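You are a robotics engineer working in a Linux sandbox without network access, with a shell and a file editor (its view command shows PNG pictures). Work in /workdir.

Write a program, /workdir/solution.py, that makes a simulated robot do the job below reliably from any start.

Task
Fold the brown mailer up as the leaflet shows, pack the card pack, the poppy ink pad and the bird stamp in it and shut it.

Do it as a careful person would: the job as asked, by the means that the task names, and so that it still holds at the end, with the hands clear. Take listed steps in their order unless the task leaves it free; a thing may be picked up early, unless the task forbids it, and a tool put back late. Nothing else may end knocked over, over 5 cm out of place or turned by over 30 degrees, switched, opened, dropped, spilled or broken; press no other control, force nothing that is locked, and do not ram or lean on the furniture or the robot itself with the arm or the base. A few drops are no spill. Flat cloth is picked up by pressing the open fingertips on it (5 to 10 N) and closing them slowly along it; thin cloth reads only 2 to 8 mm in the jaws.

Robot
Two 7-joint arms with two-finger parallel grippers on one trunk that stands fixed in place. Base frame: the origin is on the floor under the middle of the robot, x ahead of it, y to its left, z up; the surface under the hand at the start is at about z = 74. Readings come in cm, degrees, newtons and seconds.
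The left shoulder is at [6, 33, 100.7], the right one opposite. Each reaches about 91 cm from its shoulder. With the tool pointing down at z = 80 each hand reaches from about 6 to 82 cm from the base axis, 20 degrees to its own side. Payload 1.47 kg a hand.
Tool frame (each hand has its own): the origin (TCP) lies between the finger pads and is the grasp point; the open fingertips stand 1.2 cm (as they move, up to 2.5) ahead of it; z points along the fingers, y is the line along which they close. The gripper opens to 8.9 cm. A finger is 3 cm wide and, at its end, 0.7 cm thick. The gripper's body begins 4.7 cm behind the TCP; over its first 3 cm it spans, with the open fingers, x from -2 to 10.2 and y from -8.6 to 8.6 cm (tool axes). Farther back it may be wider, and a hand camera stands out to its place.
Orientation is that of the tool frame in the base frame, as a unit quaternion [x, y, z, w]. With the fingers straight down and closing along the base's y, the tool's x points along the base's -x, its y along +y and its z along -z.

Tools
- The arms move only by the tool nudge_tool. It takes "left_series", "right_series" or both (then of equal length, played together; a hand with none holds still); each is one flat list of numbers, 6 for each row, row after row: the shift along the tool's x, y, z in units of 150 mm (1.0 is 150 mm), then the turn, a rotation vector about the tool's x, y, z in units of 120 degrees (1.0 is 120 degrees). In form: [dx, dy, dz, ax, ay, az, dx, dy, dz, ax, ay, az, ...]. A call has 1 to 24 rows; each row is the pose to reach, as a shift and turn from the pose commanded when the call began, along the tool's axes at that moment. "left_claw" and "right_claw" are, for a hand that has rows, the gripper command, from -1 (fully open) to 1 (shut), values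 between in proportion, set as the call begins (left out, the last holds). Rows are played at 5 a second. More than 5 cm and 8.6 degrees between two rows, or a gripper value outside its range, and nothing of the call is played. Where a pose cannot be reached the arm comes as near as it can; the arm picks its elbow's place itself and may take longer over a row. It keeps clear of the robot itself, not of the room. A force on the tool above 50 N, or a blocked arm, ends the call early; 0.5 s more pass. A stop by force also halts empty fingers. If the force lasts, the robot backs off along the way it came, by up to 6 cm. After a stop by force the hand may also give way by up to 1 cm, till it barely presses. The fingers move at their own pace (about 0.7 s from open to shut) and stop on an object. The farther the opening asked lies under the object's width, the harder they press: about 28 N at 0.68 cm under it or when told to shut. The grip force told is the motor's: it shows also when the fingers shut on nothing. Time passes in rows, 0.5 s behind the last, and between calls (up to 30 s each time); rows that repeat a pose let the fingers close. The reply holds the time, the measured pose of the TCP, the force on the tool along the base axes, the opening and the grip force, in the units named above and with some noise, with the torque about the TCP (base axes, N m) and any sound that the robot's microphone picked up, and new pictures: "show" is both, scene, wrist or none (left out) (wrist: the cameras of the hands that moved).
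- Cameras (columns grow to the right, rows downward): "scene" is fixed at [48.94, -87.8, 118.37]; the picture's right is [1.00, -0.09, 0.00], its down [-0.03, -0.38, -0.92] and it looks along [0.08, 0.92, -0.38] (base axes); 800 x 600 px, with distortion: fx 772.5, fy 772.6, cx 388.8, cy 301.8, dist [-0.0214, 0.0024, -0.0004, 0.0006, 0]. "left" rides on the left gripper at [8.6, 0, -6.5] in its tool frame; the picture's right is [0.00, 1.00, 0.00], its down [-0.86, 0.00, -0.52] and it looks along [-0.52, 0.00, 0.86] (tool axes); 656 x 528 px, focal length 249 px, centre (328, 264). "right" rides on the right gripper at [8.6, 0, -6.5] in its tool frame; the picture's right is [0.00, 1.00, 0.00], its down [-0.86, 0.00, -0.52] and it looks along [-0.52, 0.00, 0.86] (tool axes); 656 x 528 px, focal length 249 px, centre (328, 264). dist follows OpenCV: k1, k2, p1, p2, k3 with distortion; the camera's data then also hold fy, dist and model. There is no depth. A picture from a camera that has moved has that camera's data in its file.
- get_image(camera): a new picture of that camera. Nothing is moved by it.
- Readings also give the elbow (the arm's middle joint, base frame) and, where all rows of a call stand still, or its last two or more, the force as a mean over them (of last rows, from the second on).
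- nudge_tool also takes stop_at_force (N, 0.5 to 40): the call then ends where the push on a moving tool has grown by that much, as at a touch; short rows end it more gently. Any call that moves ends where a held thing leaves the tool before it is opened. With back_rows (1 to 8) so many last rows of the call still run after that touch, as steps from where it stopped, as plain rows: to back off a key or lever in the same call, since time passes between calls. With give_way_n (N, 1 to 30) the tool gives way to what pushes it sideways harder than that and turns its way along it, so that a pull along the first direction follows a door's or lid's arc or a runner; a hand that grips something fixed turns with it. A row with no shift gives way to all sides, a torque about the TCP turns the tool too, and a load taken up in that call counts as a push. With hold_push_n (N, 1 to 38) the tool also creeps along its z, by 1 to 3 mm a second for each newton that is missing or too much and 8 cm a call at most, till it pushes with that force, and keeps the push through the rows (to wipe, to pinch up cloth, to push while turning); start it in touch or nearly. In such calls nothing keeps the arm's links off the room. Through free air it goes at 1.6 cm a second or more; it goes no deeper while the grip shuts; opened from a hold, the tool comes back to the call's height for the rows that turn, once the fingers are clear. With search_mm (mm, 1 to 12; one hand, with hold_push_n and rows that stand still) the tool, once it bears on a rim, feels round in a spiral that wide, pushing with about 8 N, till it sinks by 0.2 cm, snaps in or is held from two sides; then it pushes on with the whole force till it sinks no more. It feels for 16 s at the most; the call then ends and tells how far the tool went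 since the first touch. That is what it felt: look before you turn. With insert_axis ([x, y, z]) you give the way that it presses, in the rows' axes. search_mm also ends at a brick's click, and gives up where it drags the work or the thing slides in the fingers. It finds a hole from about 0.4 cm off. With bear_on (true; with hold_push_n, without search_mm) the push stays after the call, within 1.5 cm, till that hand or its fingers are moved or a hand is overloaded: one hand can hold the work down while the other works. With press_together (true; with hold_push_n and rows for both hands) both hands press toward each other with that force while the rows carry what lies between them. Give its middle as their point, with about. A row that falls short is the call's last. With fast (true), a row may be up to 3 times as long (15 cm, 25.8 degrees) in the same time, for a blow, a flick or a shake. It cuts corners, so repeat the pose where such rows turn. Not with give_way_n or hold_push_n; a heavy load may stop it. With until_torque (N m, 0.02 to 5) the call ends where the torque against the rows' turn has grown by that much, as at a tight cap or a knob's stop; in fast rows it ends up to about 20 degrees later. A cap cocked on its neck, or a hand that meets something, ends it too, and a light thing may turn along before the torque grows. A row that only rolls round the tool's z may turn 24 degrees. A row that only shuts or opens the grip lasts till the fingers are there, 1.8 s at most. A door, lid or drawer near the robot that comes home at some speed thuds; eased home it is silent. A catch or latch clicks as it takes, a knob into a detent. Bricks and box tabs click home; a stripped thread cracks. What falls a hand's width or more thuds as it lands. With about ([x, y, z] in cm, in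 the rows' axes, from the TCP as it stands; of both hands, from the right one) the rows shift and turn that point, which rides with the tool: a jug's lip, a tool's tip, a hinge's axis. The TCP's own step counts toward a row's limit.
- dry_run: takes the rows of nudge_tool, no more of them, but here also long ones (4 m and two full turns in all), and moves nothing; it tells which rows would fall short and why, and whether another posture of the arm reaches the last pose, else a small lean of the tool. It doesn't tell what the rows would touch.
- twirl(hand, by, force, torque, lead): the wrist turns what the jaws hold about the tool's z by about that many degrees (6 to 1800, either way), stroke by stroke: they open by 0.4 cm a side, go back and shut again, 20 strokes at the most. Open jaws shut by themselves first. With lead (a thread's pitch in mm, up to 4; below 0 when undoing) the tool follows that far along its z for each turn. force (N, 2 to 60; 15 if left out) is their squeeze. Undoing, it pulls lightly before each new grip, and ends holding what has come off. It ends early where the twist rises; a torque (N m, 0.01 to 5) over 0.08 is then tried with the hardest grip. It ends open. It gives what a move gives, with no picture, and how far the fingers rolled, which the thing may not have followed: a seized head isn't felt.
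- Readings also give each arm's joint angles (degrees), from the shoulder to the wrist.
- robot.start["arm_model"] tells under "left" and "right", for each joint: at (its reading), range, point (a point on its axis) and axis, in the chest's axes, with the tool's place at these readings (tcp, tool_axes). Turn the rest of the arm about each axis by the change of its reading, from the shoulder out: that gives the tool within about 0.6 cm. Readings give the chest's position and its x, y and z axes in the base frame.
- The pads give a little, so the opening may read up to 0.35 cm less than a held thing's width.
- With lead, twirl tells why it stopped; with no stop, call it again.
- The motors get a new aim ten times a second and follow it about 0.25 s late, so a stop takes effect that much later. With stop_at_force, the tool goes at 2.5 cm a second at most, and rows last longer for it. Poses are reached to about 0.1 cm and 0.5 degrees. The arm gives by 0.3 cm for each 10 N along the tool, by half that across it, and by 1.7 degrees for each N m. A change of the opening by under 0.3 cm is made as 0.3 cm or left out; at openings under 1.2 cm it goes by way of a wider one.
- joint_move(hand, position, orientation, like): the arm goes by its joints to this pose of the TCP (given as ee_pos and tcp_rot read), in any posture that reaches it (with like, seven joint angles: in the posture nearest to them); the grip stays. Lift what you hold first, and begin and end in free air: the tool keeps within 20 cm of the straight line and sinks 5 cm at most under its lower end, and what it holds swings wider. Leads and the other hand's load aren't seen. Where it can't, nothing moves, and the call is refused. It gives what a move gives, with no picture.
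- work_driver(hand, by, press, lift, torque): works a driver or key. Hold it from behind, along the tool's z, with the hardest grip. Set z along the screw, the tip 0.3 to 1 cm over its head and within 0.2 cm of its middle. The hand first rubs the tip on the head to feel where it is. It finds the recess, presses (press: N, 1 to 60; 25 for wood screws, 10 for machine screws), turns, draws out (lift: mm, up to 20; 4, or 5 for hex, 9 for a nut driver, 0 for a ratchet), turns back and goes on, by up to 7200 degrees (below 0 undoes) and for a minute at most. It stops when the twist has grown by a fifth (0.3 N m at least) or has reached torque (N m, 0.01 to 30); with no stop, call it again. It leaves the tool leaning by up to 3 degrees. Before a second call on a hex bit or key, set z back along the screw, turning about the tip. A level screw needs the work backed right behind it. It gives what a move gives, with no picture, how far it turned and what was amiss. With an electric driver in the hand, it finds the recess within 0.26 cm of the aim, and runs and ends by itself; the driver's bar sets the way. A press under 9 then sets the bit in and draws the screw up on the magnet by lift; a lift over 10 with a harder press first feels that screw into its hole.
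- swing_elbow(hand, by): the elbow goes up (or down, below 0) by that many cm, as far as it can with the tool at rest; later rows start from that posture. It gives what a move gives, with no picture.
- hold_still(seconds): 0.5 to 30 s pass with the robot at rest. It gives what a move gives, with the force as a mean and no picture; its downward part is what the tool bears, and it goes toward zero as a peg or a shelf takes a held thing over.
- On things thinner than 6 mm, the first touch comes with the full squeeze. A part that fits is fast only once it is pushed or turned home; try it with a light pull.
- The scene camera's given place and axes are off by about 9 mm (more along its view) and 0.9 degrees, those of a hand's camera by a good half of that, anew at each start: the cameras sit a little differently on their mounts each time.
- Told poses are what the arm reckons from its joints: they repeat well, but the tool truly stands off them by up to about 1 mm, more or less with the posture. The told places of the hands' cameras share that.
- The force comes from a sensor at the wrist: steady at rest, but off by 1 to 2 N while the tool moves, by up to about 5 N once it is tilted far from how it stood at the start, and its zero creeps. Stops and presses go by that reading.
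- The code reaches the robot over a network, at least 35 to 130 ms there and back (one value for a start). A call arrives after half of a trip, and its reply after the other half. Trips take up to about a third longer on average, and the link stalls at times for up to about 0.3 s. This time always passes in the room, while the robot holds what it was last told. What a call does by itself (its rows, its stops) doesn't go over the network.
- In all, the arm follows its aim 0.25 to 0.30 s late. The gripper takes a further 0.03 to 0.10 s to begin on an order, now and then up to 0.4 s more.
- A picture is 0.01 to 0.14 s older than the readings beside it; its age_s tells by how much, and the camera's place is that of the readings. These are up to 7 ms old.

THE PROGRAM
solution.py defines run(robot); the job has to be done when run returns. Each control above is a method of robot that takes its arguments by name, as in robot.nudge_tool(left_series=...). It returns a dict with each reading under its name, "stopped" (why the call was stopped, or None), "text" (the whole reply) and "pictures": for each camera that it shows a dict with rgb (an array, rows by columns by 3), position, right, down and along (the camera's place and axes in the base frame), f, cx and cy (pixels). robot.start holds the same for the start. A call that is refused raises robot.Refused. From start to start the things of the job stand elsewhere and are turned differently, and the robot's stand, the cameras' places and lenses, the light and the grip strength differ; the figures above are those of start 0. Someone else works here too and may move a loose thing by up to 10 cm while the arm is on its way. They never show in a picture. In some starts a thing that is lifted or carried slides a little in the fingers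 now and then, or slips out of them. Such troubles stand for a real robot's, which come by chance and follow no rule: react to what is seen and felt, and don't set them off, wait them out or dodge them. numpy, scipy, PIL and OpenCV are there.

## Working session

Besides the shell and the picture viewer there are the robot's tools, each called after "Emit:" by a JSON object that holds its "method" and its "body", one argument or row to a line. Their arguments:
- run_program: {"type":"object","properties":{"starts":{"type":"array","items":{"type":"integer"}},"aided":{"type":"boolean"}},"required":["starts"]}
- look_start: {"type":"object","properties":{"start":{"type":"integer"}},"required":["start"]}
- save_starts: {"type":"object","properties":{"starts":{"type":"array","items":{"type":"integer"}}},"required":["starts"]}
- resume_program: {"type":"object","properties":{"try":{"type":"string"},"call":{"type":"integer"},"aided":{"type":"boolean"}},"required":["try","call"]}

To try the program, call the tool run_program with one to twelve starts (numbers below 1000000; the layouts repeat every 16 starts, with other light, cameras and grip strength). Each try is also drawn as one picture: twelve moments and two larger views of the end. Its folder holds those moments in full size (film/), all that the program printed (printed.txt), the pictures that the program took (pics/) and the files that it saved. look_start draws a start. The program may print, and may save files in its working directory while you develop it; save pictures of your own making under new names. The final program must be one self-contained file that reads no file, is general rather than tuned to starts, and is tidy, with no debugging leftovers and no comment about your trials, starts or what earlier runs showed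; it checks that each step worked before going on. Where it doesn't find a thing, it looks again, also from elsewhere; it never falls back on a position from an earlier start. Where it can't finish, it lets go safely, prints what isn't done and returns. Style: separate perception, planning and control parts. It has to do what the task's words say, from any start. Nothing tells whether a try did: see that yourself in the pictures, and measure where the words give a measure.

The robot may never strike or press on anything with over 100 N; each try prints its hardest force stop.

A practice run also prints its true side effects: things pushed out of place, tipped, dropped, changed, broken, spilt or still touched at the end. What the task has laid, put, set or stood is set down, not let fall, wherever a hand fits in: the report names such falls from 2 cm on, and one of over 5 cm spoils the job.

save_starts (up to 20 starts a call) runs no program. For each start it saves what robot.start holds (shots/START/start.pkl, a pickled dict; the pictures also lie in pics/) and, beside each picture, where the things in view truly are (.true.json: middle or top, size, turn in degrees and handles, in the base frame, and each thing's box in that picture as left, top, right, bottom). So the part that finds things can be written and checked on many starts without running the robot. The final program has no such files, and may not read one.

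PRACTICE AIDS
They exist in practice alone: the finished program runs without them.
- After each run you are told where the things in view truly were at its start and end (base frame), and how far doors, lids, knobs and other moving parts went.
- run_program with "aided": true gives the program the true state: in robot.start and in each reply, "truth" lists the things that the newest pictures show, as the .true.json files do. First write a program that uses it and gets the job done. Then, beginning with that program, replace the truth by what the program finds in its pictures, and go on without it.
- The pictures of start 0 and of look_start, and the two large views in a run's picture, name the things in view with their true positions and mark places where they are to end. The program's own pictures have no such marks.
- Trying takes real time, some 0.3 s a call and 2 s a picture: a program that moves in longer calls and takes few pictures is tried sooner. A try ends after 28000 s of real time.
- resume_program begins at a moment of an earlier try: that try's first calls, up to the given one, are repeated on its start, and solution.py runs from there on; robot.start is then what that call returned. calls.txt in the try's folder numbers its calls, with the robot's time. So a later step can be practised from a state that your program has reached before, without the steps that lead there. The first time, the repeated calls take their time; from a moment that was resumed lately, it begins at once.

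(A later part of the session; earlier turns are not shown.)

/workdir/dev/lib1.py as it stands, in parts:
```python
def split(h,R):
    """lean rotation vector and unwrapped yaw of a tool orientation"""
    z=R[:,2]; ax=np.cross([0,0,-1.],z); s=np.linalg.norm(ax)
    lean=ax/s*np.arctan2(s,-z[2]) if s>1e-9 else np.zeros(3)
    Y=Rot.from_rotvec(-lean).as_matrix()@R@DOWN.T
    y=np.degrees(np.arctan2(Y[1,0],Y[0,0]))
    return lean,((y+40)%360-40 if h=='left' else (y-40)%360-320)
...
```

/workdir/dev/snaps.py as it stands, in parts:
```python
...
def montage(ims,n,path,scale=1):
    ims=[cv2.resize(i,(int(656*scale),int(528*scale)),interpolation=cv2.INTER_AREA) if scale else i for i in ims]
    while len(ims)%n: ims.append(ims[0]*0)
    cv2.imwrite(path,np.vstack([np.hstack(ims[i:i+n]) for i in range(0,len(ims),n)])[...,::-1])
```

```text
truly, at the start (base frame, cm): brown mailer middle [57.7, 14.1, 74.1], turned -37.0 degrees; card pack middle [76.6, -16.1, 75.2], turned -26.0 degrees; brown mailer inside top [57.9, 14.4, 74.3], turned -37.0 degrees; poppy ink pad middle [72.2, -23.9, 75.2], turned -33.0 degrees; bird stamp middle [68.0, -31.3, 75.3], turned -23.0 degrees; brown mailer left front ear middle [42.0, 13.9, 74.1], turned to -0.0 degrees (shut 90.0, open 0.0); brown mailer left outer wall middle [46.9, 22.3, 74.1], turned to -0.0 degrees (shut 90.0, open 0.0); brown mailer front wall middle [51.7, 6.3, 74.1], turned to 0.0 degrees (shut 90.0, open 0.0); brown mailer left wall top middle [43.8, 24.7, 74.1], turned to 0.0 degrees (shut 90.0, open 0.0); brown mailer left inner wall middle [40.6, 27.1, 74.1], turned to 0.0 degrees (shut 90.0, open 0.0); brown mailer left back ear middle [53.8, 29.2, 74.1], turned to 0.0 degrees (shut 90.0, open 0.0); brown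 mailer back wall middle [63.6, 21.9, 74.1], turned to -0.0 degrees (shut 90.0, open 0.0); brown mailer right front ear middle [61.6, -1.0, 74.1], turned to -0.0 degrees (shut 90.0, open 0.0); brown mailer right outer wall middle [68.4, 5.9, 74.1], turned to 0.0 degrees (shut 90.0, open 0.0); brown mailer left lid wing middle [60.4, 36.5, 74.1], turned to 0.0 degrees (shut 90.0, open 0.0); brown mailer right back ear middle [73.3, 14.4, 74.1], turned to 0.0 degrees (shut 90.0, open 0.0)
truly, at the end (base frame, cm): brown mailer left wall top middle [49.2, 24.5, 81.4], turned to 90.6 degrees (shut 90.0, open 0.0); brown mailer right wall top middle [49.4, 5.5, 81.5], turned to 85.9 degrees (shut 90.0, open 0.0); brown mailer left outer wall middle [49.2, 24.8, 77.8], turned to 89.6 degrees (shut 90.0, open 0.0); brown mailer right outer wall middle [49.5, 5.1, 77.8], turned to 89.6 degrees (shut 90.0, open 0.0); brown mailer left inner wall middle [49.2, 24.1, 77.8], turned to 88.9 degrees (shut 90.0, open 0.0); brown mailer left lid wing middle [49.3, 23.5, 78.5], turned to 94.1 degrees (shut 90.0, open 0.0); brown mailer right lid wing middle [49.6, 6.3, 78.5], turned to 90.0 degrees (shut 90.0, open 0.0); brown mailer right inner wall middle [49.4, 5.8, 77.9], turned to 93.5 degrees (shut 90.0, open 0.0); brown mailer right front ear middle [46.0, 5.4, 77.7], turned to 89.5 degrees (shut 90.0, open 0.0); order tray middle [72.4, -23.5, 74.6], turned -29.0 degrees; brown mailer back wall middle [55.4, 15.1, 77.8], turned to 91.0 degrees (shut 90.0, open 0.0); brown mailer lid middle [49.3, 15.0, 81.2], turned to 91.1 degrees (shut 90.0, open 0.0); brown mailer front wall middle [43.1, 14.9, 77.8], turned to 89.2 degrees (shut 90.0, open 0.0); yellow t-shirt middle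 [77.9, 71.2, 77.8], its own corners (two of the hem, then the upper outer ends) [[72.2, 71.6, 74.5], [76.0, 71.0, 74.5], [80.4, 61.6, 74.5], [73.2, 79.1, 74.5]], the middle of its top edge [87.4, 70.5, 74.5], 20% lying open; plywood shirt bin middle [78.0, 70.5, 76.5], turned -90.0 degrees
truly, parts that move: brown mailer left front ear turns from 90 (shut) to 0 (open) degrees: -0 at the start, -4.9 to 144.4 on the way, 89.5 at the end; brown mailer left outer wall turns from 90 (shut) to 0 (open) degrees: -0 at the start, -0.1 to 90.3 on the way, 89.6 at the end; brown mailer front wall turns from 90 (shut) to 0 (open) degrees: 0 at the start, -4.8 to 138.2 on the way, 89.2 at the end; brown mailer left wall top turns from 90 (shut) to 0 (open) degrees: 0 at the start, 0 to 99.4 on the way, 90.6 at the end; brown mailer left inner wall turns from 90 (shut) to 0 (open) degrees: 0 at the start, 0 to 104.9 on the way, 88.9 at the end; brown mailer left back ear turns from 90 (shut) to 0 (open) degrees: 0 at the start, -1.8 to 136.9 on the way, 89.6 at the end; brown mailer back wall turns from 90 (shut) to 0 (open) degrees: -0 at the start, -1.2 to 91.1 on the way, 91 at the end; brown mailer right front ear turns from 90 (shut) to 0 (open) degrees: -0 at the start, -4.9 to 149.4 on the way, 89.5 at the end
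The mailer is folded, packed and shut.

start 413: the program ran to its end; ended at 617 s after 359 calls; force stops 0; side effects: none; picture: runs/058_start413/film.png
truly, at the start (base frame, cm): brown mailer middle [56.3, 26.2, 74.1], turned -107.0 degrees; card pack middle [78.4, -11.2, 75.2], turned -94.0 degrees; brown mailer inside top [56.7, 26.1, 74.3], turned -107.0 degrees; poppy ink pad middle [69.5, -10.1, 75.2], turned -101.0 degrees; bird stamp middle [61.0, -9.1, 75.3], turned -91.0 degrees; brown mailer front wall middle [47.0, 29.1, 74.1], turned to 0.0 degrees (shut 90.0, open 0.0); brown mailer right front ear middle [43.5, 17.3, 74.1], turned to -0.0 degrees (shut 90.0, open 0.0); brown mailer right outer wall middle [52.4, 13.3, 74.1], turned to 0.0 degrees (shut 90.0, open 0.0); brown mailer right wall top middle [51.2, 9.5, 74.1], turned to 0.0 degrees (shut 90.0, open 0.0); brown mailer right inner wall middle [50.1, 5.8, 74.1], turned to 0.0 degrees (shut 90.0, open 0.0); brown mailer left front ear middle [50.7, 40.8, 74.1], turned to -0.0 degrees (shut 90.0, open 0.0); brown mailer right back ear middle [62.0, 11.7, 74.1], turned to 0.0 degrees (shut 90.0, open 0.0); brown mailer back wall middle [65.7, 23.4, 74.1], turned to -0.0 degrees (shut 90.0, open 0.0); brown mailer left outer wall middle [60.3, 39.2, 74.1], turned to 0.0 degrees (shut 90.0, open 0.0); order tray middle [70.0, -10.2, 74.6], turned -97.0 degrees; brown mailer left wall top middle [61.4, 43.0, 74.1], turned to 0.0 degrees (shut 90.0, open 0.0)
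truly, at the end (base frame, cm): order tray middle [70.0, -10.2, 74.6], turned -97.0 degrees; brown mailer right wall top middle [49.8, 5.4, 81.5], turned to 85.7 degrees (shut 90.0, open 0.0); brown mailer left wall top middle [49.6, 24.4, 81.5], turned to 89.9 degrees (shut 90.0, open 0.0); brown mailer right outer wall middle [49.8, 5.1, 77.8], turned to 89.6 degrees (shut 90.0, open 0.0); brown mailer left outer wall middle [49.6, 24.8, 77.8], turned to 89.6 degrees (shut 90.0, open 0.0); brown mailer right inner wall middle [49.8, 5.8, 77.9], turned to 93.7 degrees (shut 90.0, open 0.0); brown mailer right lid wing middle [49.9, 6.4, 78.5], turned to 94.2 degrees (shut 90.0, open 0.0); brown mailer left inner wall middle [49.6, 24.0, 77.9], turned to 89.5 degrees (shut 90.0, open 0.0); brown mailer left lid wing middle [49.7, 23.4, 78.5], turned to 93.8 degrees (shut 90.0, open 0.0); brown mailer back wall middle [55.8, 15.0, 77.8], turned to 91.0 degrees (shut 90.0, open 0.0); brown mailer lid middle [49.7, 14.9, 81.2], turned to 91.1 degrees (shut 90.0, open 0.0); brown mailer tuck flap middle [43.8, 14.8, 77.7], turned to 88.5 degrees (shut 90.0, open 0.0); brown mailer front wall middle [43.5, 14.8, 77.8], turned to 89.2 degrees (shut 90.0, open 0.0)
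truly, parts that move: brown mailer front wall turns from 90 (shut) to 0 (open) degrees: 0 at the start, -4.7 to 138.5 on the way, 89.2 at the end; brown mailer right front ear turns from 90 (shut) to 0 (open) degrees: -0 at the start, -5.4 to 152.2 on the way, 89.5 at the end; brown mailer right outer wall turns from 90 (shut) to 0 (open) degrees: 0 at the start, -0.1 to 90.4 on the way, 89.6 at the end; brown mailer right wall top turns from 90 (shut) to 0 (open) degrees: 0 at the start, 0 to 99.2 on the way, 85.7 at the end; brown mailer right inner wall turns from 90 (shut) to 0 (open) degrees: 0 at the start, 0 to 110.1 on the way, 93.7 at the end; brown mailer left front ear turns from 90 (shut) to 0 (open) degrees: -0 at the start, -5.4 to 145.4 on the way, 89.6 at the end; brown mailer right back ear turns from 90 (shut) to 0 (open) degrees: 0 at the start, -2 to 136.1 on the way, 89.6 at the end; brown mailer back wall turns from 90 (shut) to 0 (open) degrees: -0 at the start, -1.2 to 91.1 on the way, 91 at the end
The mailer is folded, packed and shut.

start 414: the program ran to its end; ended at 565 s after 341 calls; force stops 0; side effects: none; picture: runs/058_start414/film.png
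truly, at the start (base frame, cm): brown mailer middle [54.1, 18.4, 74.1], turned -78.0 degrees; card pack middle [54.0, -19.1, 75.2], turned 88.0 degrees; brown mailer inside top [54.5, 18.5, 74.3], turned -78.0 degrees; poppy ink pad middle [62.9, -19.8, 75.2], turned 81.0 degrees; bird stamp middle [71.4, -20.5, 75.3], turned 91.0 degrees; brown mailer front wall middle [44.5, 16.4, 74.1], turned to 0.0 degrees (shut 90.0, open 0.0); brown mailer right front ear middle [47.2, 4.4, 74.1], turned to -0.0 degrees (shut 90.0, open 0.0); brown mailer left front ear middle [42.0, 28.4, 74.1], turned to -0.0 degrees (shut 90.0, open 0.0); order tray middle [62.4, -19.8, 74.6], turned 85.0 degrees; brown mailer right inner wall middle [58.6, -2.5, 74.1], turned to 0.0 degrees (shut 90.0, open 0.0); brown mailer right outer wall middle [56.9, 5.2, 74.1], turned to 0.0 degrees (shut 90.0, open 0.0); brown mailer right wall top middle [57.8, 1.3, 74.1], turned to 0.0 degrees (shut 90.0, open 0.0); brown mailer left outer wall middle [51.2, 31.6, 74.1], turned to 0.0 degrees (shut 90.0, open 0.0); brown mailer left wall top middle [50.4, 35.5, 74.1], turned to 0.0 degrees (shut 90.0, open 0.0); brown mailer back wall middle [63.7, 20.5, 74.1], turned to -0.0 degrees (shut 90.0, open 0.0); brown mailer right back ear middle [66.1, 8.5, 74.1], turned to 0.0 degrees (shut 90.0, open 0.0)
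truly, at the end (base frame, cm): order tray middle [62.4, -19.8, 74.6], turned 85.0 degrees; brown mailer right wall top middle [49.9, 5.4, 81.5], turned to 86.9 degrees (shut 90.0, open 0.0); brown mailer left wall top middle [49.7, 24.5, 81.4], turned to 90.7 degrees (shut 90.0, open 0.0); brown mailer right outer wall middle [49.9, 5.1, 77.8], turned to 89.6 degrees (shut 90.0, open 0.0); brown mailer left outer wall middle [49.7, 24.8, 77.8], turned to 89.6 degrees (shut 90.0, open 0.0); brown mailer right lid wing middle [50.0, 6.2, 78.5], turned to 89.2 degrees (shut 90.0, open 0.0); brown mailer right inner wall middle [49.9, 5.8, 77.9], turned to 92.6 degrees (shut 90.0, open 0.0); brown mailer left inner wall middle [49.8, 24.1, 77.8], turned to 88.8 degrees (shut 90.0, open 0.0); brown mailer left lid wing middle [49.9, 23.5, 78.5], turned to 93.8 degrees (shut 90.0, open 0.0); brown mailer back wall middle [55.9, 15.0, 77.8], turned to 91.0 degrees (shut 90.0, open 0.0); brown mailer lid middle [49.8, 14.9, 81.2], turned to 91.1 degrees (shut 90.0, open 0.0); brown mailer tuck flap middle [43.9, 14.9, 77.7], turned to 88.5 degrees (shut 90.0, open 0.0); brown mailer front wall middle [43.6, 14.9, 77.8], turned to 89.2 degrees (shut 90.0, open 0.0); plywood shirt bin middle [78.0, 70.5, 76.5], turned -90.0 degrees
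truly, parts that move: brown mailer front wall turns from 90 (shut) to 0 (open) degrees: 0 at the start, -4.7 to 138.1 on the way, 89.2 at the end; brown mailer right front ear turns from 90 (shut) to 0 (open) degrees: -0 at the start, -4.8 to 147.5 on the way, 89.5 at the end; brown mailer left front ear turns from 90 (shut) to 0 (open) degrees: -0 at the start, -4.8 to 147.2 on the way, 89.6 at the end; brown mailer right inner wall turns from 90 (shut) to 0 (open) degrees: 0 at the start, 0 to 104.4 on the way, 92.6 at the end; brown mailer right outer wall turns from 90 (shut) to 0 (open) degrees: 0 at the start, 0 to 90.3 on the way, 89.6 at the end; brown mailer right wall top turns from 90 (shut) to 0 (open) degrees: 0 at the start, 0 to 99.6 on the way, 86.9 at the end; brown mailer left outer wall turns from 90 (shut) to 0 (open) degrees: 0 at the start, -0.1 to 90.3 on the way, 89.6 at the end; brown mailer left wall top turns from 90 (shut) to 0 (open) degrees: 0 at the start, 0 to 99.5 on the way, 90.7 at the end
The mailer is folded, packed and shut.

start 416: the program ran to its end; ended at 598 s after 364 calls; force stops 0; side effects: none; picture: runs/058_start416/film.png
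truly, at the start (base frame, cm): brown mailer middle [54.5, 7.8, 74.1], turned -60.0 degrees; card pack middle [64.2, -32.7, 75.2], turned -140.0 degrees; brown mailer inside top [54.9, 8.0, 74.3], turned -60.0 degrees; poppy ink pad middle [58.8, -25.5, 75.2], turned -147.0 degrees; bird stamp middle [53.8, -18.6, 75.3], turned -137.0 degrees; brown mailer front wall middle [46.1, 2.9, 74.1], turned to 0.0 degrees (shut 90.0, open 0.0); brown mailer left front ear middle [40.0, 13.5, 74.1], turned to -0.0 degrees (shut 90.0, open 0.0); brown mailer left outer wall middle [47.7, 19.4, 74.1], turned to 0.0 degrees (shut 90.0, open 0.0); brown mailer left wall top middle [45.6, 22.9, 74.1], turned to 0.0 degrees (shut 90.0, open 0.0); order tray middle [59.1, -25.9, 74.6], turned -143.0 degrees; brown mailer left inner wall middle [43.7, 26.3, 74.1], turned to 0.0 degrees (shut 90.0, open 0.0); brown mailer left back ear middle [56.6, 23.3, 74.1], turned to 0.0 degrees (shut 90.0, open 0.0); brown mailer back wall middle [63.0, 12.8, 74.1], turned to -0.0 degrees (shut 90.0, open 0.0); brown mailer right front ear middle [52.4, -7.7, 74.1], turned to -0.0 degrees (shut 90.0, open 0.0); brown mailer right outer wall middle [61.3, -3.8, 74.1], turned to 0.0 degrees (shut 90.0, open 0.0); brown mailer right wall top middle [63.4, -7.3, 74.1], turned to 0.0 degrees (shut 90.0, open 0.0)
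truly, at the end (base frame, cm): brown mailer right wall top middle [49.7, 5.4, 81.5], turned to 87.0 degrees (shut 90.0, open 0.0); brown mailer left wall top middle [49.6, 24.4, 81.5], turned to 89.6 degrees (shut 90.0, open 0.0); brown mailer right outer wall middle [49.8, 5.0, 77.8], turned to 89.6 degrees (shut 90.0, open 0.0); brown mailer left outer wall middle [49.6, 24.8, 77.8], turned to 89.6 degrees (shut 90.0, open 0.0); brown mailer right inner wall middle [49.7, 5.8, 77.9], turned to 92.4 degrees (shut 90.0, open 0.0); brown mailer right lid wing middle [49.9, 6.3, 78.5], turned to 92.5 degrees (shut 90.0, open 0.0); brown mailer left inner wall middle [49.6, 24.0, 77.9], turned to 89.8 degrees (shut 90.0, open 0.0); brown mailer left lid wing middle [49.8, 23.5, 78.5], turned to 92.9 degrees (shut 90.0, open 0.0); order tray middle [59.0, -25.9, 74.6], turned -143.0 degrees; brown mailer back wall middle [55.8, 14.9, 77.8], turned to 91.0 degrees (shut 90.0, open 0.0); brown mailer lid middle [49.7, 14.9, 81.2], turned to 91.1 degrees (shut 90.0, open 0.0); brown mailer tuck flap middle [43.8, 14.9, 77.7], turned to 88.5 degrees (shut 90.0, open 0.0); brown mailer front wall middle [43.5, 14.9, 77.8], turned to 89.2 degrees (shut 90.0, open 0.0); plywood shirt bin middle [78.0, 70.5, 76.5], turned -90.0 degrees
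truly, parts that move: brown mailer front wall turns from 90 (shut) to 0 (open) degrees: 0 at the start, -5.2 to 137.9 on the way, 89.2 at the end; brown mailer left front ear turns from 90 (shut) to 0 (open) degrees: -0 at the start, -4.6 to 145.5 on the way, 89.6 at the end; brown mailer left outer wall turns from 90 (shut) to 0 (open) degrees: 0 at the start, -0.1 to 90.3 on the way, 89.6 at the end; brown mailer left wall top turns from 90 (shut) to 0 (open) degrees: 0 at the start, 0 to 99.4 on the way, 89.6 at the end; brown mailer left inner wall turns from 90 (shut) to 0 (open) degrees: 0 at the start, 0 to 108.6 on the way, 89.8 at the end; brown mailer left back ear turns from 90 (shut) to 0 (open) degrees: 0 at the start, -1.6 to 136.5 on the way, 89.6 at the end; brown mailer back wall turns from 90 (shut) to 0 (open) degrees: -0 at the start, -1.3 to 91.1 on the way, 91 at the end; brown mailer right front ear turns from 90 (shut) to 0 (open) degrees: -0 at the start, -4.6 to 148.1 on the way, 89.5 at the end
The mailer is folded, packed and shut.
```

```bash
cd /workdir && md5sum solution.py dev/final_v2.py && wc -l solution.py && ls runs | tail -20 && ls runs/058_start412 runs/058_start412/pics | head -120
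```

```text
7a31312dfaff9dd4eb121367b209a87f  solution.py
7a31312dfaff9dd4eb121367b209a87f  dev/final_v2.py
1729 solution.py
056_start303
056_start304
056_start306
056_start307
056_start308
056_start310
056_start312
057_start96
058_start401
058_start403
058_start405
058_start406
058_start407
058_start409
058_start410
058_start411
058_start412
058_start413
058_start414
058_start416
runs/058_start412:
calls.txt
film
film.png
pics
printed.txt
solution.py

runs/058_start412/pics:
000_left.json
000_left.png
000_right.json
000_right.png
000_scene.json
000_scene.png
006_left.json
006_left.png
007_right.json
007_right.png
011_left.json
011_left.png
012_right.json
012_right.png
016_left.json
016_left.png
017_right.json
017_right.png
021_left.json
021_left.png
022_right.json
022_right.png
025_left.json
025_left.png
026_right.json
026_right.png
036_left.json
036_left.png
037_right.json
037_right.png
046_left.json
046_left.png
047_right.json
047_right.png
055_left.json
055_left.png
056_right.json
056_right.png
066_left.json
066_left.png
067_right.json
067_right.png
072_left.json
072_left.png
073_right.json
073_right.png
079_left.json
079_left.png
080_right.json
080_right.png
089_left.json
089_left.png
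090_right.json
090_right.png
108_left.json
108_left.png
109_right.json
109_right.png
111_left.json
111_left.png
112_right.json
112_right.png
122_left.json
122_left.png
123_right.json
123_right.png
134_left.json
134_left.png
135_right.json
135_right.png
140_left.json
140_left.png
141_right.json
141_right.png
150_left.json
150_left.png
151_right.json
151_right.png
161_left.json
161_left.png
162_right.json
162_right.png
179_left.json
179_left.png
180_right.json
180_right.png
187_left.json
187_left.png
188_right.json
188_right.png
211_left.json
211_left.png
212_right.json
212_right.png
219_left.json
219_left.png
220_right.json
220_right.png
236_left.json
236_left.png
237_right.json
237_right.png
244_left.json
244_left.png
245_right.json
245_right.png
248_right.json
248_right.png
252_right.json
252_right.png
255_right.json
```

```bash
cd /workdir && ls runs/058_start412/pics | grep png | tail -40 | tr '\n' ' '; echo; cat runs/058_start412/printed.txt; sed -n 1,60p dev/snaps.py; for d in runs/058_start*; do echo $d $(md5sum < $d/solution.py) $(tail -1 $d/printed.txt); done
```

```text
162_right.png 179_left.png 180_right.png 187_left.png 188_right.png 211_left.png 212_right.png 219_left.png 220_right.png 236_left.png 237_right.png 244_left.png 245_right.png 248_right.png 252_right.png 255_right.png 261_left.png 265_left.png 273_right.png 277_right.png 283_left.png 286_left.png 295_right.png 298_right.png 304_left.png 308_left.png 316_left.png 317_right.png 337_left.png 338_right.png 345_left.png 346_right.png 351_left.png 352_right.png 365_left.png 366_right.png 370_left.png 371_right.png 406_left.png 407_right.png 
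The mailer is folded, packed and shut.
import glob,pickle,cv2,numpy as np
def snaps(run,name='*'):
    for f in sorted(glob.glob(f'{run}/snap_*_{name}.pkl')):
        s=pickle.load(open(f,'rb')); s['file']=f
        for p in s['pics'].values(): p['rgb']=cv2.imdecode(p['rgb'],1)
        yield s
def montage(ims,n,path,scale=1):
    ims=[cv2.resize(i,(int(656*scale),int(528*scale)),interpolation=cv2.INTER_AREA) if scale else i for i in ims]
    while len(ims)%n: ims.append(ims[0]*0)
    cv2.imwrite(path,np.vstack([np.hstack(ims[i:i+n]) for i in range(0,len(ims),n)])[...,::-1])
runs/058_start401 7a31312dfaff9dd4eb121367b209a87f - The mailer is folded, packed and shut.
runs/058_start403 7a31312dfaff9dd4eb121367b209a87f - The mailer is folded, packed and shut.
runs/058_start405 7a31312dfaff9dd4eb121367b209a87f - The mailer is folded, packed and shut.
runs/058_start406 7a31312dfaff9dd4eb121367b209a87f - The mailer is folded, packed and shut.
runs/058_start407 7a31312dfaff9dd4eb121367b209a87f - The mailer is folded, packed and shut.
runs/058_start409 7a31312dfaff9dd4eb121367b209a87f - The mailer is folded, packed and shut.
runs/058_start410 7a31312dfaff9dd4eb121367b209a87f - The mailer is folded, packed and shut.
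runs/058_start411 7a31312dfaff9dd4eb121367b209a87f - The mailer is folded, packed and shut.
runs/058_start412 7a31312dfaff9dd4eb121367b209a87f - The mailer is folded, packed and shut.
runs/058_start413 7a31312dfaff9dd4eb121367b209a87f - The mailer is folded, packed and shut.
runs/058_start414 7a31312dfaff9dd4eb121367b209a87f - The mailer is folded, packed and shut.
runs/058_start416 7a31312dfaff9dd4eb121367b209a87f - The mailer is folded, packed and shut.
```

View /workdir/runs/058_start412/film.png

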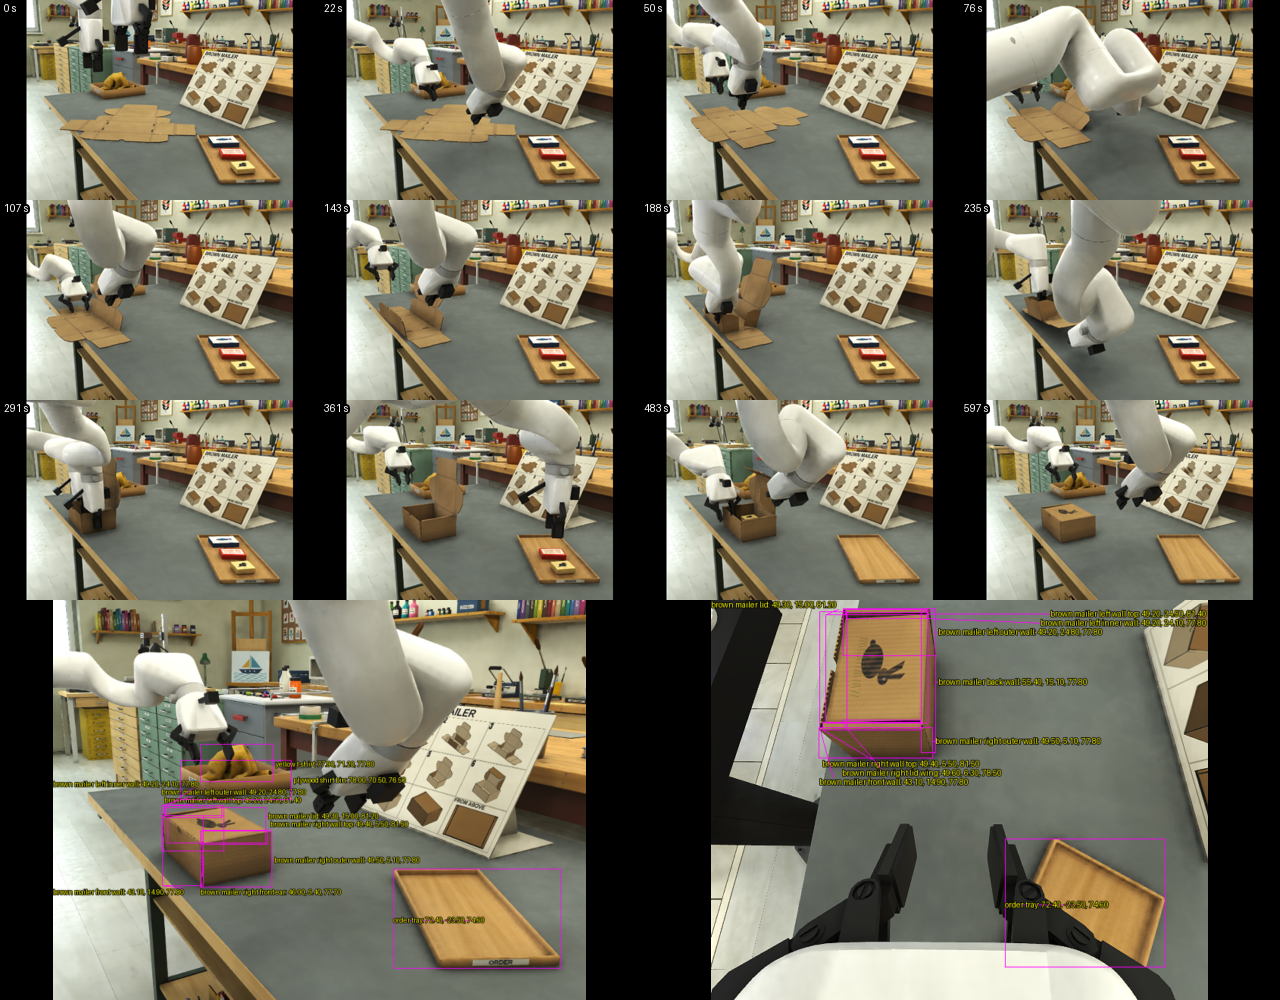

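```bash
cd /workdir && mkdir -p v && python3 - <<'E'
import glob,cv2,numpy as np,sys
sys.path.insert(0,'dev')
from snaps import montage
for name,idx,cam in (('inside',-3,'right'),('shut',-1,'right')):
    ims=[]
    for d in sorted(glob.glob('runs/058_start*')):
        f=sorted(glob.glob(f'{d}/pics/*_{cam}.png'))[idx]
        im=cv2.imread(f)[...,::-1].copy()
        cv2.putText(im,d[-3:]+' '+f.split('/')[-1],(10,30),0,0.9,(255,255,0),2)
        ims.append(im)
    montage(ims,4,f'v/final_{name}.png',0.7)
E
```

```text
(no output)
```

View /workdir/v/final_inside.png

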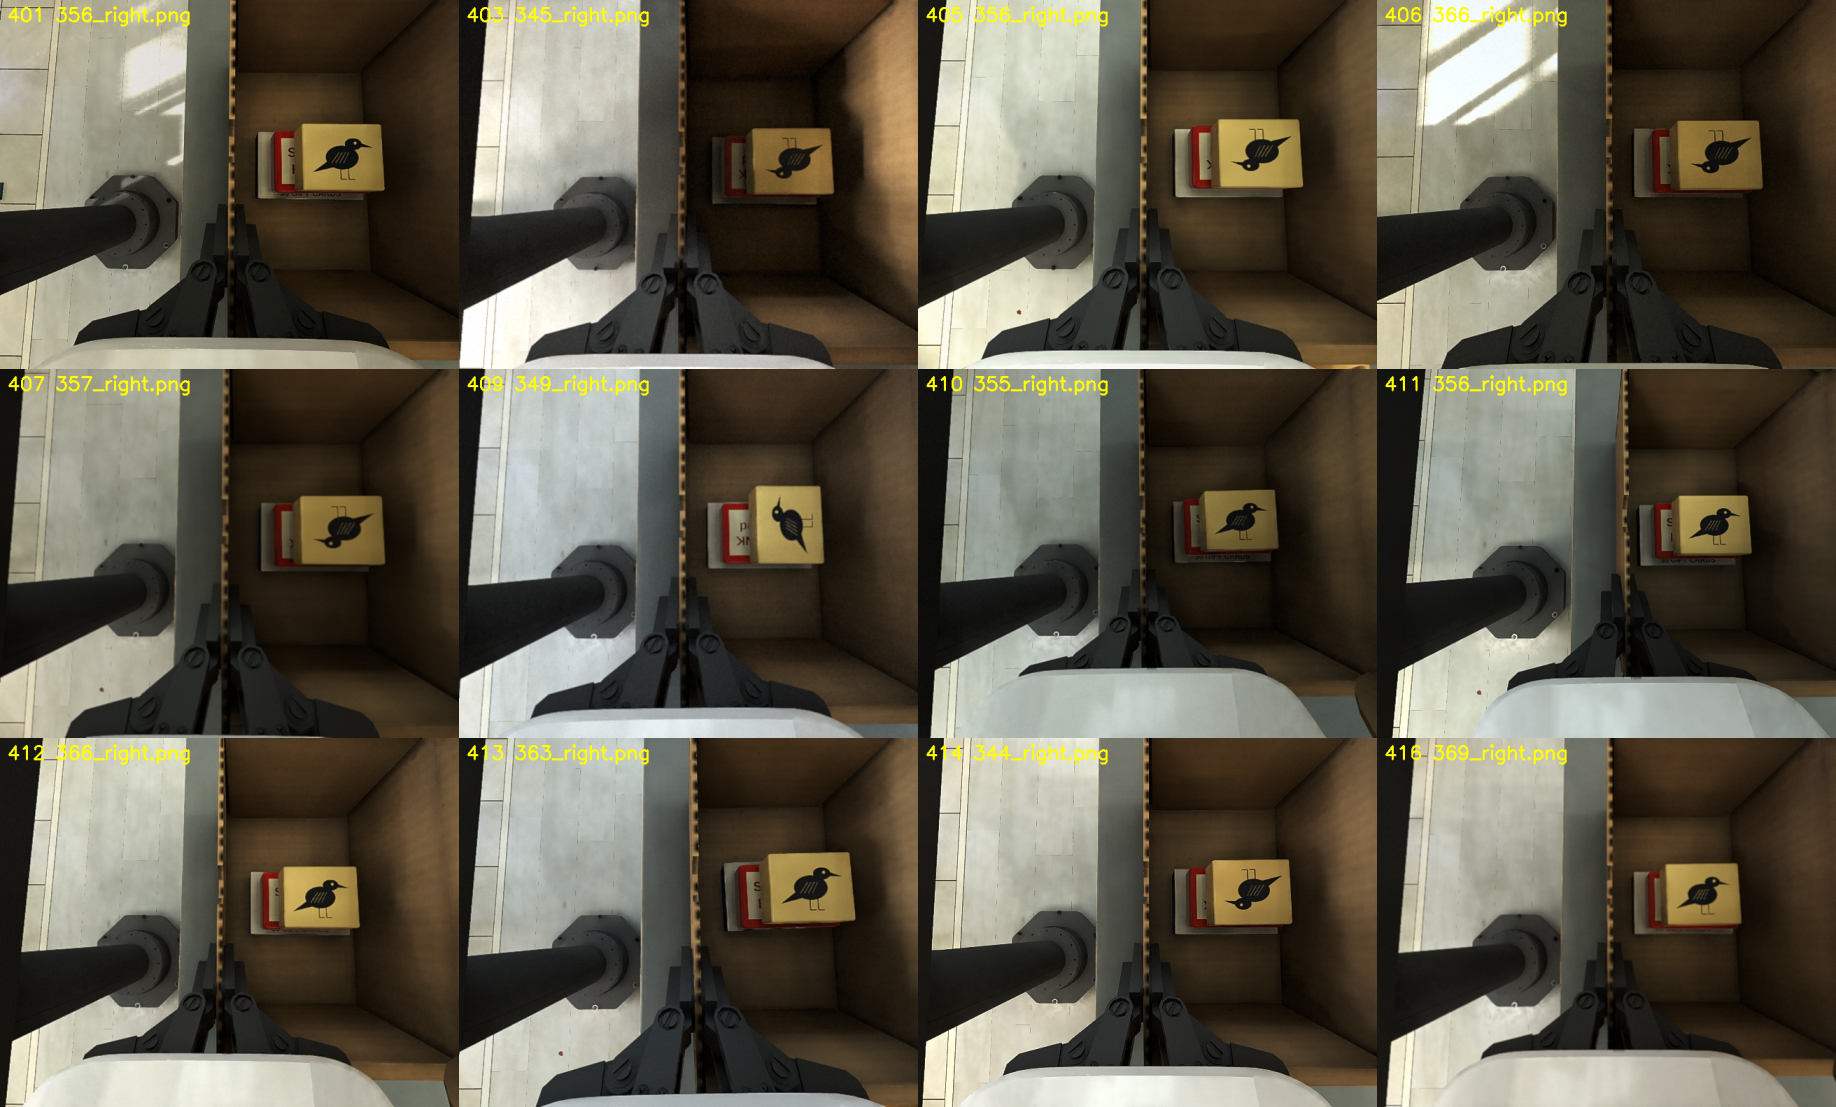

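View /workdir/v/final_shut.png

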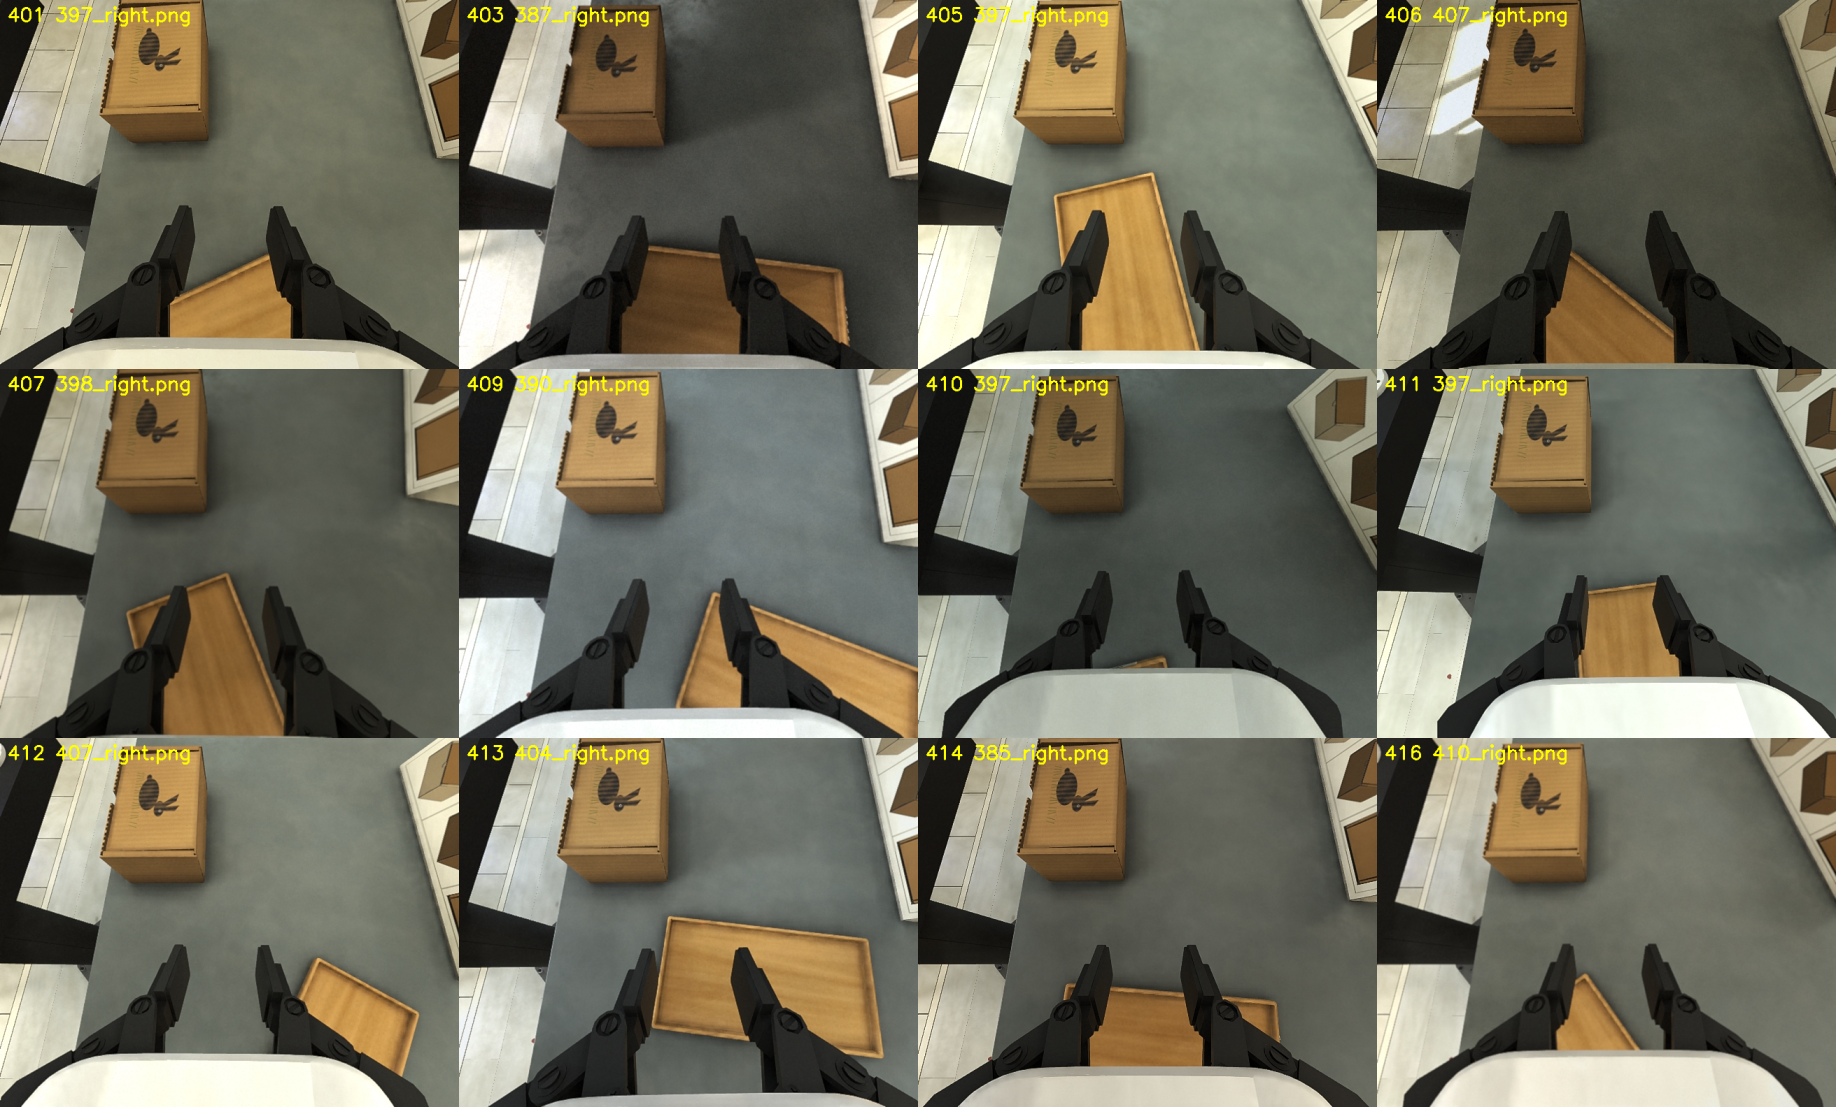

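```bash
cd /workdir && head -5 runs/058_start406/calls.txt | cut -c1-300; for d in runs/058_start*; do echo "$d calls=$(wc -l < $d/calls.txt) printed=$(wc -l < $d/printed.txt)"; ls $d/pics | grep png | sed 's/.png//; s/_left/L/; s/_right/R/; s/_scene/S/' | tr '\n' ' '; echo; done; grep -il "slip\|left the\|thud" runs/058_start*/calls.txt
```

```text
1 2.4 s joint_move
2 4.8 s joint_move
3 6.2 s nudge_tool
4 7.3 s hold_still
5 7.3 s get_image
runs/058_start401 calls=352 printed=1
000L 000R 000S 006L 007R 011L 012R 016L 017R 021L 022R 025L 026R 035L 036R 046L 047R 052L 053R 059L 060R 069L 070R 089L 090R 092L 093R 102L 103R 114L 115R 120L 121R 130L 131R 142L 143R 160L 161R 168L 169R 192L 193R 200L 201R 218L 219R 225L 226R 230R 233R 239L 243L 251R 255R 261L 264L 273R 276R 285R 288R 294L 298L 306L 307R 327L 328R 335L 336R 341L 342R 355L 356R 360L 361R 396L 397R 
runs/058_start403 calls=342 printed=1
000L 000R 000S 006L 007R 011L 012R 016L 017R 021L 022R 025L 026R 035L 036R 046L 047R 052L 053R 059L 060R 069L 070R 089L 090R 093L 094R 103L 104R 115L 116R 121L 122R 131L 132R 143L 144R 161L 162R 169L 170R 193L 194R 201L 202R 218L 219R 226L 227R 230R 233R 240L 243L 252R 255R 261L 265L 273R 276R 283L 286L 295L 296R 316L 317R 324L 325R 330L 331R 344L 345R 349L 350R 386L 387R 
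runs/058_start405 calls=353 printed=1
000L 000R 000S 006L 007R 011L 012R 016L 017R 021L 022R 025L 026R 035L 036R 045L 046R 056L 057R 062L 063R 069L 070R 079L 080R 097L 098R 100L 101R 111L 112R 123L 124R 129L 130R 139L 140R 151L 152R 169L 170R 176L 177R 202L 203R 209L 210R 227L 228R 235L 236R 239R 242R 248L 253L 261R 265R 271L 275L 284R 287R 293L 298L 306L 307R 327L 328R 336L 337R 341L 342R 355L 356R 360L 361R 396L 397R 
runs/058_start406 calls=363 printed=1
000L 000R 000S 006L 007R 011L 012R 016L 017R 021L 022R 025L 026R 035L 036R 044L 045R 055L 056R 061L 062R 068L 069R 078L 079R 097L 098R 100L 101R 110L 111R 122L 123R 128L 129R 138L 139R 150L 151R 168L 169R 175L 176R 200L 201R 207L 208R 225L 226R 232L 233R 237R 240R 246L 251L 259R 262R 269L 273L 282R 285R 294R 297R 303L 308L 316L 317R 337L 338R 346L 347R 351L 352R 365L 366R 370L 371R 406L 407R 
runs/058_start407 calls=353 printed=1
000L 000R 000S 006L 007R 011L 012R 016L 017R 021L 022R 025L 026R 035L 036R 044L 045R 055L 056R 061L 062R 068L 069R 078L 079R 097L 098R 101L 102R 111L 112R 123L 124R 129L 130R 139L 140R 151L 152R 169L 170R 177L 178R 201L 202R 209L 210R 227L 228R 235L 236R 239R 242R 249L 253L 262R 265R 272L 276L 285R 288R 294L 299L 307L 308R 328L 329R 336L 337R 342L 343R 356L 357R 361L 362R 397L 398R 
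runs/058_start409 calls=345 printed=1
000L 000R 000S 006L 007R 011L 012R 016L 017R 020L 022R 025L 026R 035L 036R 046L 047R 052L 053R 059L 060R 069L 070R 089L 090R 093L 094R 103L 104R 115L 116R 121L 122R 131L 132R 143L 144R 161L 162R 169L 170R 193L 194R 201L 202R 218L 219R 226L 227R 230R 234R 240L 243L 252R 255R 262L 266L 275R 278R 281R 288L 291L 299L 300R 320L 321R 329L 330R 334L 335R 348L 349R 353L 354R 389L 390R 
runs/058_start410 calls=352 printed=1
000L 000R 000S 006L 007R 011L 012R 016L 017R 021L 022R 025L 026R 035L 036R 044L 045R 055L 056R 061L 062R 068L 069R 078L 079R 097L 098R 100L 101R 111L 112R 123L 124R 129L 130R 139L 140R 151L 152R 169L 170R 176L 177R 201L 202R 208L 209R 226L 227R 233L 234R 238R 241R 247L 252L 260R 264R 270L 274L 283R 286R 293L 297L 306L 307R 326L 327R 335L 336R 340L 341R 354L 355R 359L 360R 396L 397R 
runs/058_start411 calls=352 printed=1
000L 000R 000S 006L 007R 011L 012R 016L 017R 021L 022R 025L 026R 035L 036R 044L 045R 055L 056R 061L 062R 068L 069R 078L 079R 097L 098R 100L 101R 111L 112R 123L 124R 129L 130R 139L 140R 151L 152R 169L 170R 177L 178R 201L 202R 208L 209R 226L 227R 233L 234R 238R 241R 247L 252L 261R 264R 270L 275L 283R 286R 293L 297L 306L 307R 327L 328R 335L 336R 341L 342R 355L 356R 360L 361R 396L 397R 
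runs/058_start412 calls=361 printed=1
000L 000R 000S 006L 007R 011L 012R 016L 017R 021L 022R 025L 026R 036L 037R 046L 047R 055L 056R 066L 067R 072L 073R 079L 080R 089L 090R 108L 109R 111L 112R 122L 123R 134L 135R 140L 141R 150L 151R 161L 162R 179L 180R 187L 188R 211L 212R 219L 220R 236L 237R 244L 245R 248R 252R 255R 261L 265L 273R 277R 283L 286L 295R 298R 304L 308L 316L 317R 337L 338R 345L 346R 351L 352R 365L 366R 370L 371R 406L 407R 
runs/058_start413 calls=359 printed=1
000L 000R 000S 006L 007R 011L 012R 016L 017R 021L 022R 025L 026R 035L 036R 044L 045R 055L 056R 061L 062R 068L 069R 078L 079R 097L 098R 100L 101R 111L 112R 123L 124R 129L 130R 139L 140R 150L 151R 168L 169R 176L 177R 200L 201R 208L 209R 225L 227R 233L 234R 237R 241R 244R 250L 255L 263R 267R 273L 276L 285R 288R 292R 295R 301L 304L 313L 314R 334L 335R 342L 343R 348L 349R 362L 363R 367L 368R 403L 404R 
runs/058_start414 calls=341 printed=1
000L 000R 000S 006L 007R 011L 012R 016L 017R 020L 021R 025L 026R 034L 035R 045L 046R 051L 052R 058L 059R 068L 069R 088L 089R 092L 093R 102L 103R 114L 115R 120L 121R 130L 131R 142L 143R 160L 161R 168L 169R 192L 193R 200L 201R 217L 218R 225L 226R 229R 232R 239L 242L 251R 254R 261L 264L 273R 276R 282L 286L 294L 295R 315L 316R 324L 325R 329L 330R 343L 344R 348L 349R 384L 385R 
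runs/058_start416 calls=364 printed=1
000L 000R 000S 006L 007R 011L 012R 016L 017R 021L 022R 025L 026R 036L 037R 046L 047R 057L 058R 063L 064R 070L 071R 080L 081R 099L 100R 103L 104R 113L 114R 125L 126R 131L 132R 141L 142R 153L 154R 171L 172R 179L 180R 203L 204R 211L 212R 228L 229R 236L 237R 240R 243R 250L 254L 263R 266R 272L 277L 285R 288R 297R 300R 306L 311L 319L 320R 340L 341R 348L 349R 354L 355R 368L 369R 373L 374R 409L 410R 
```

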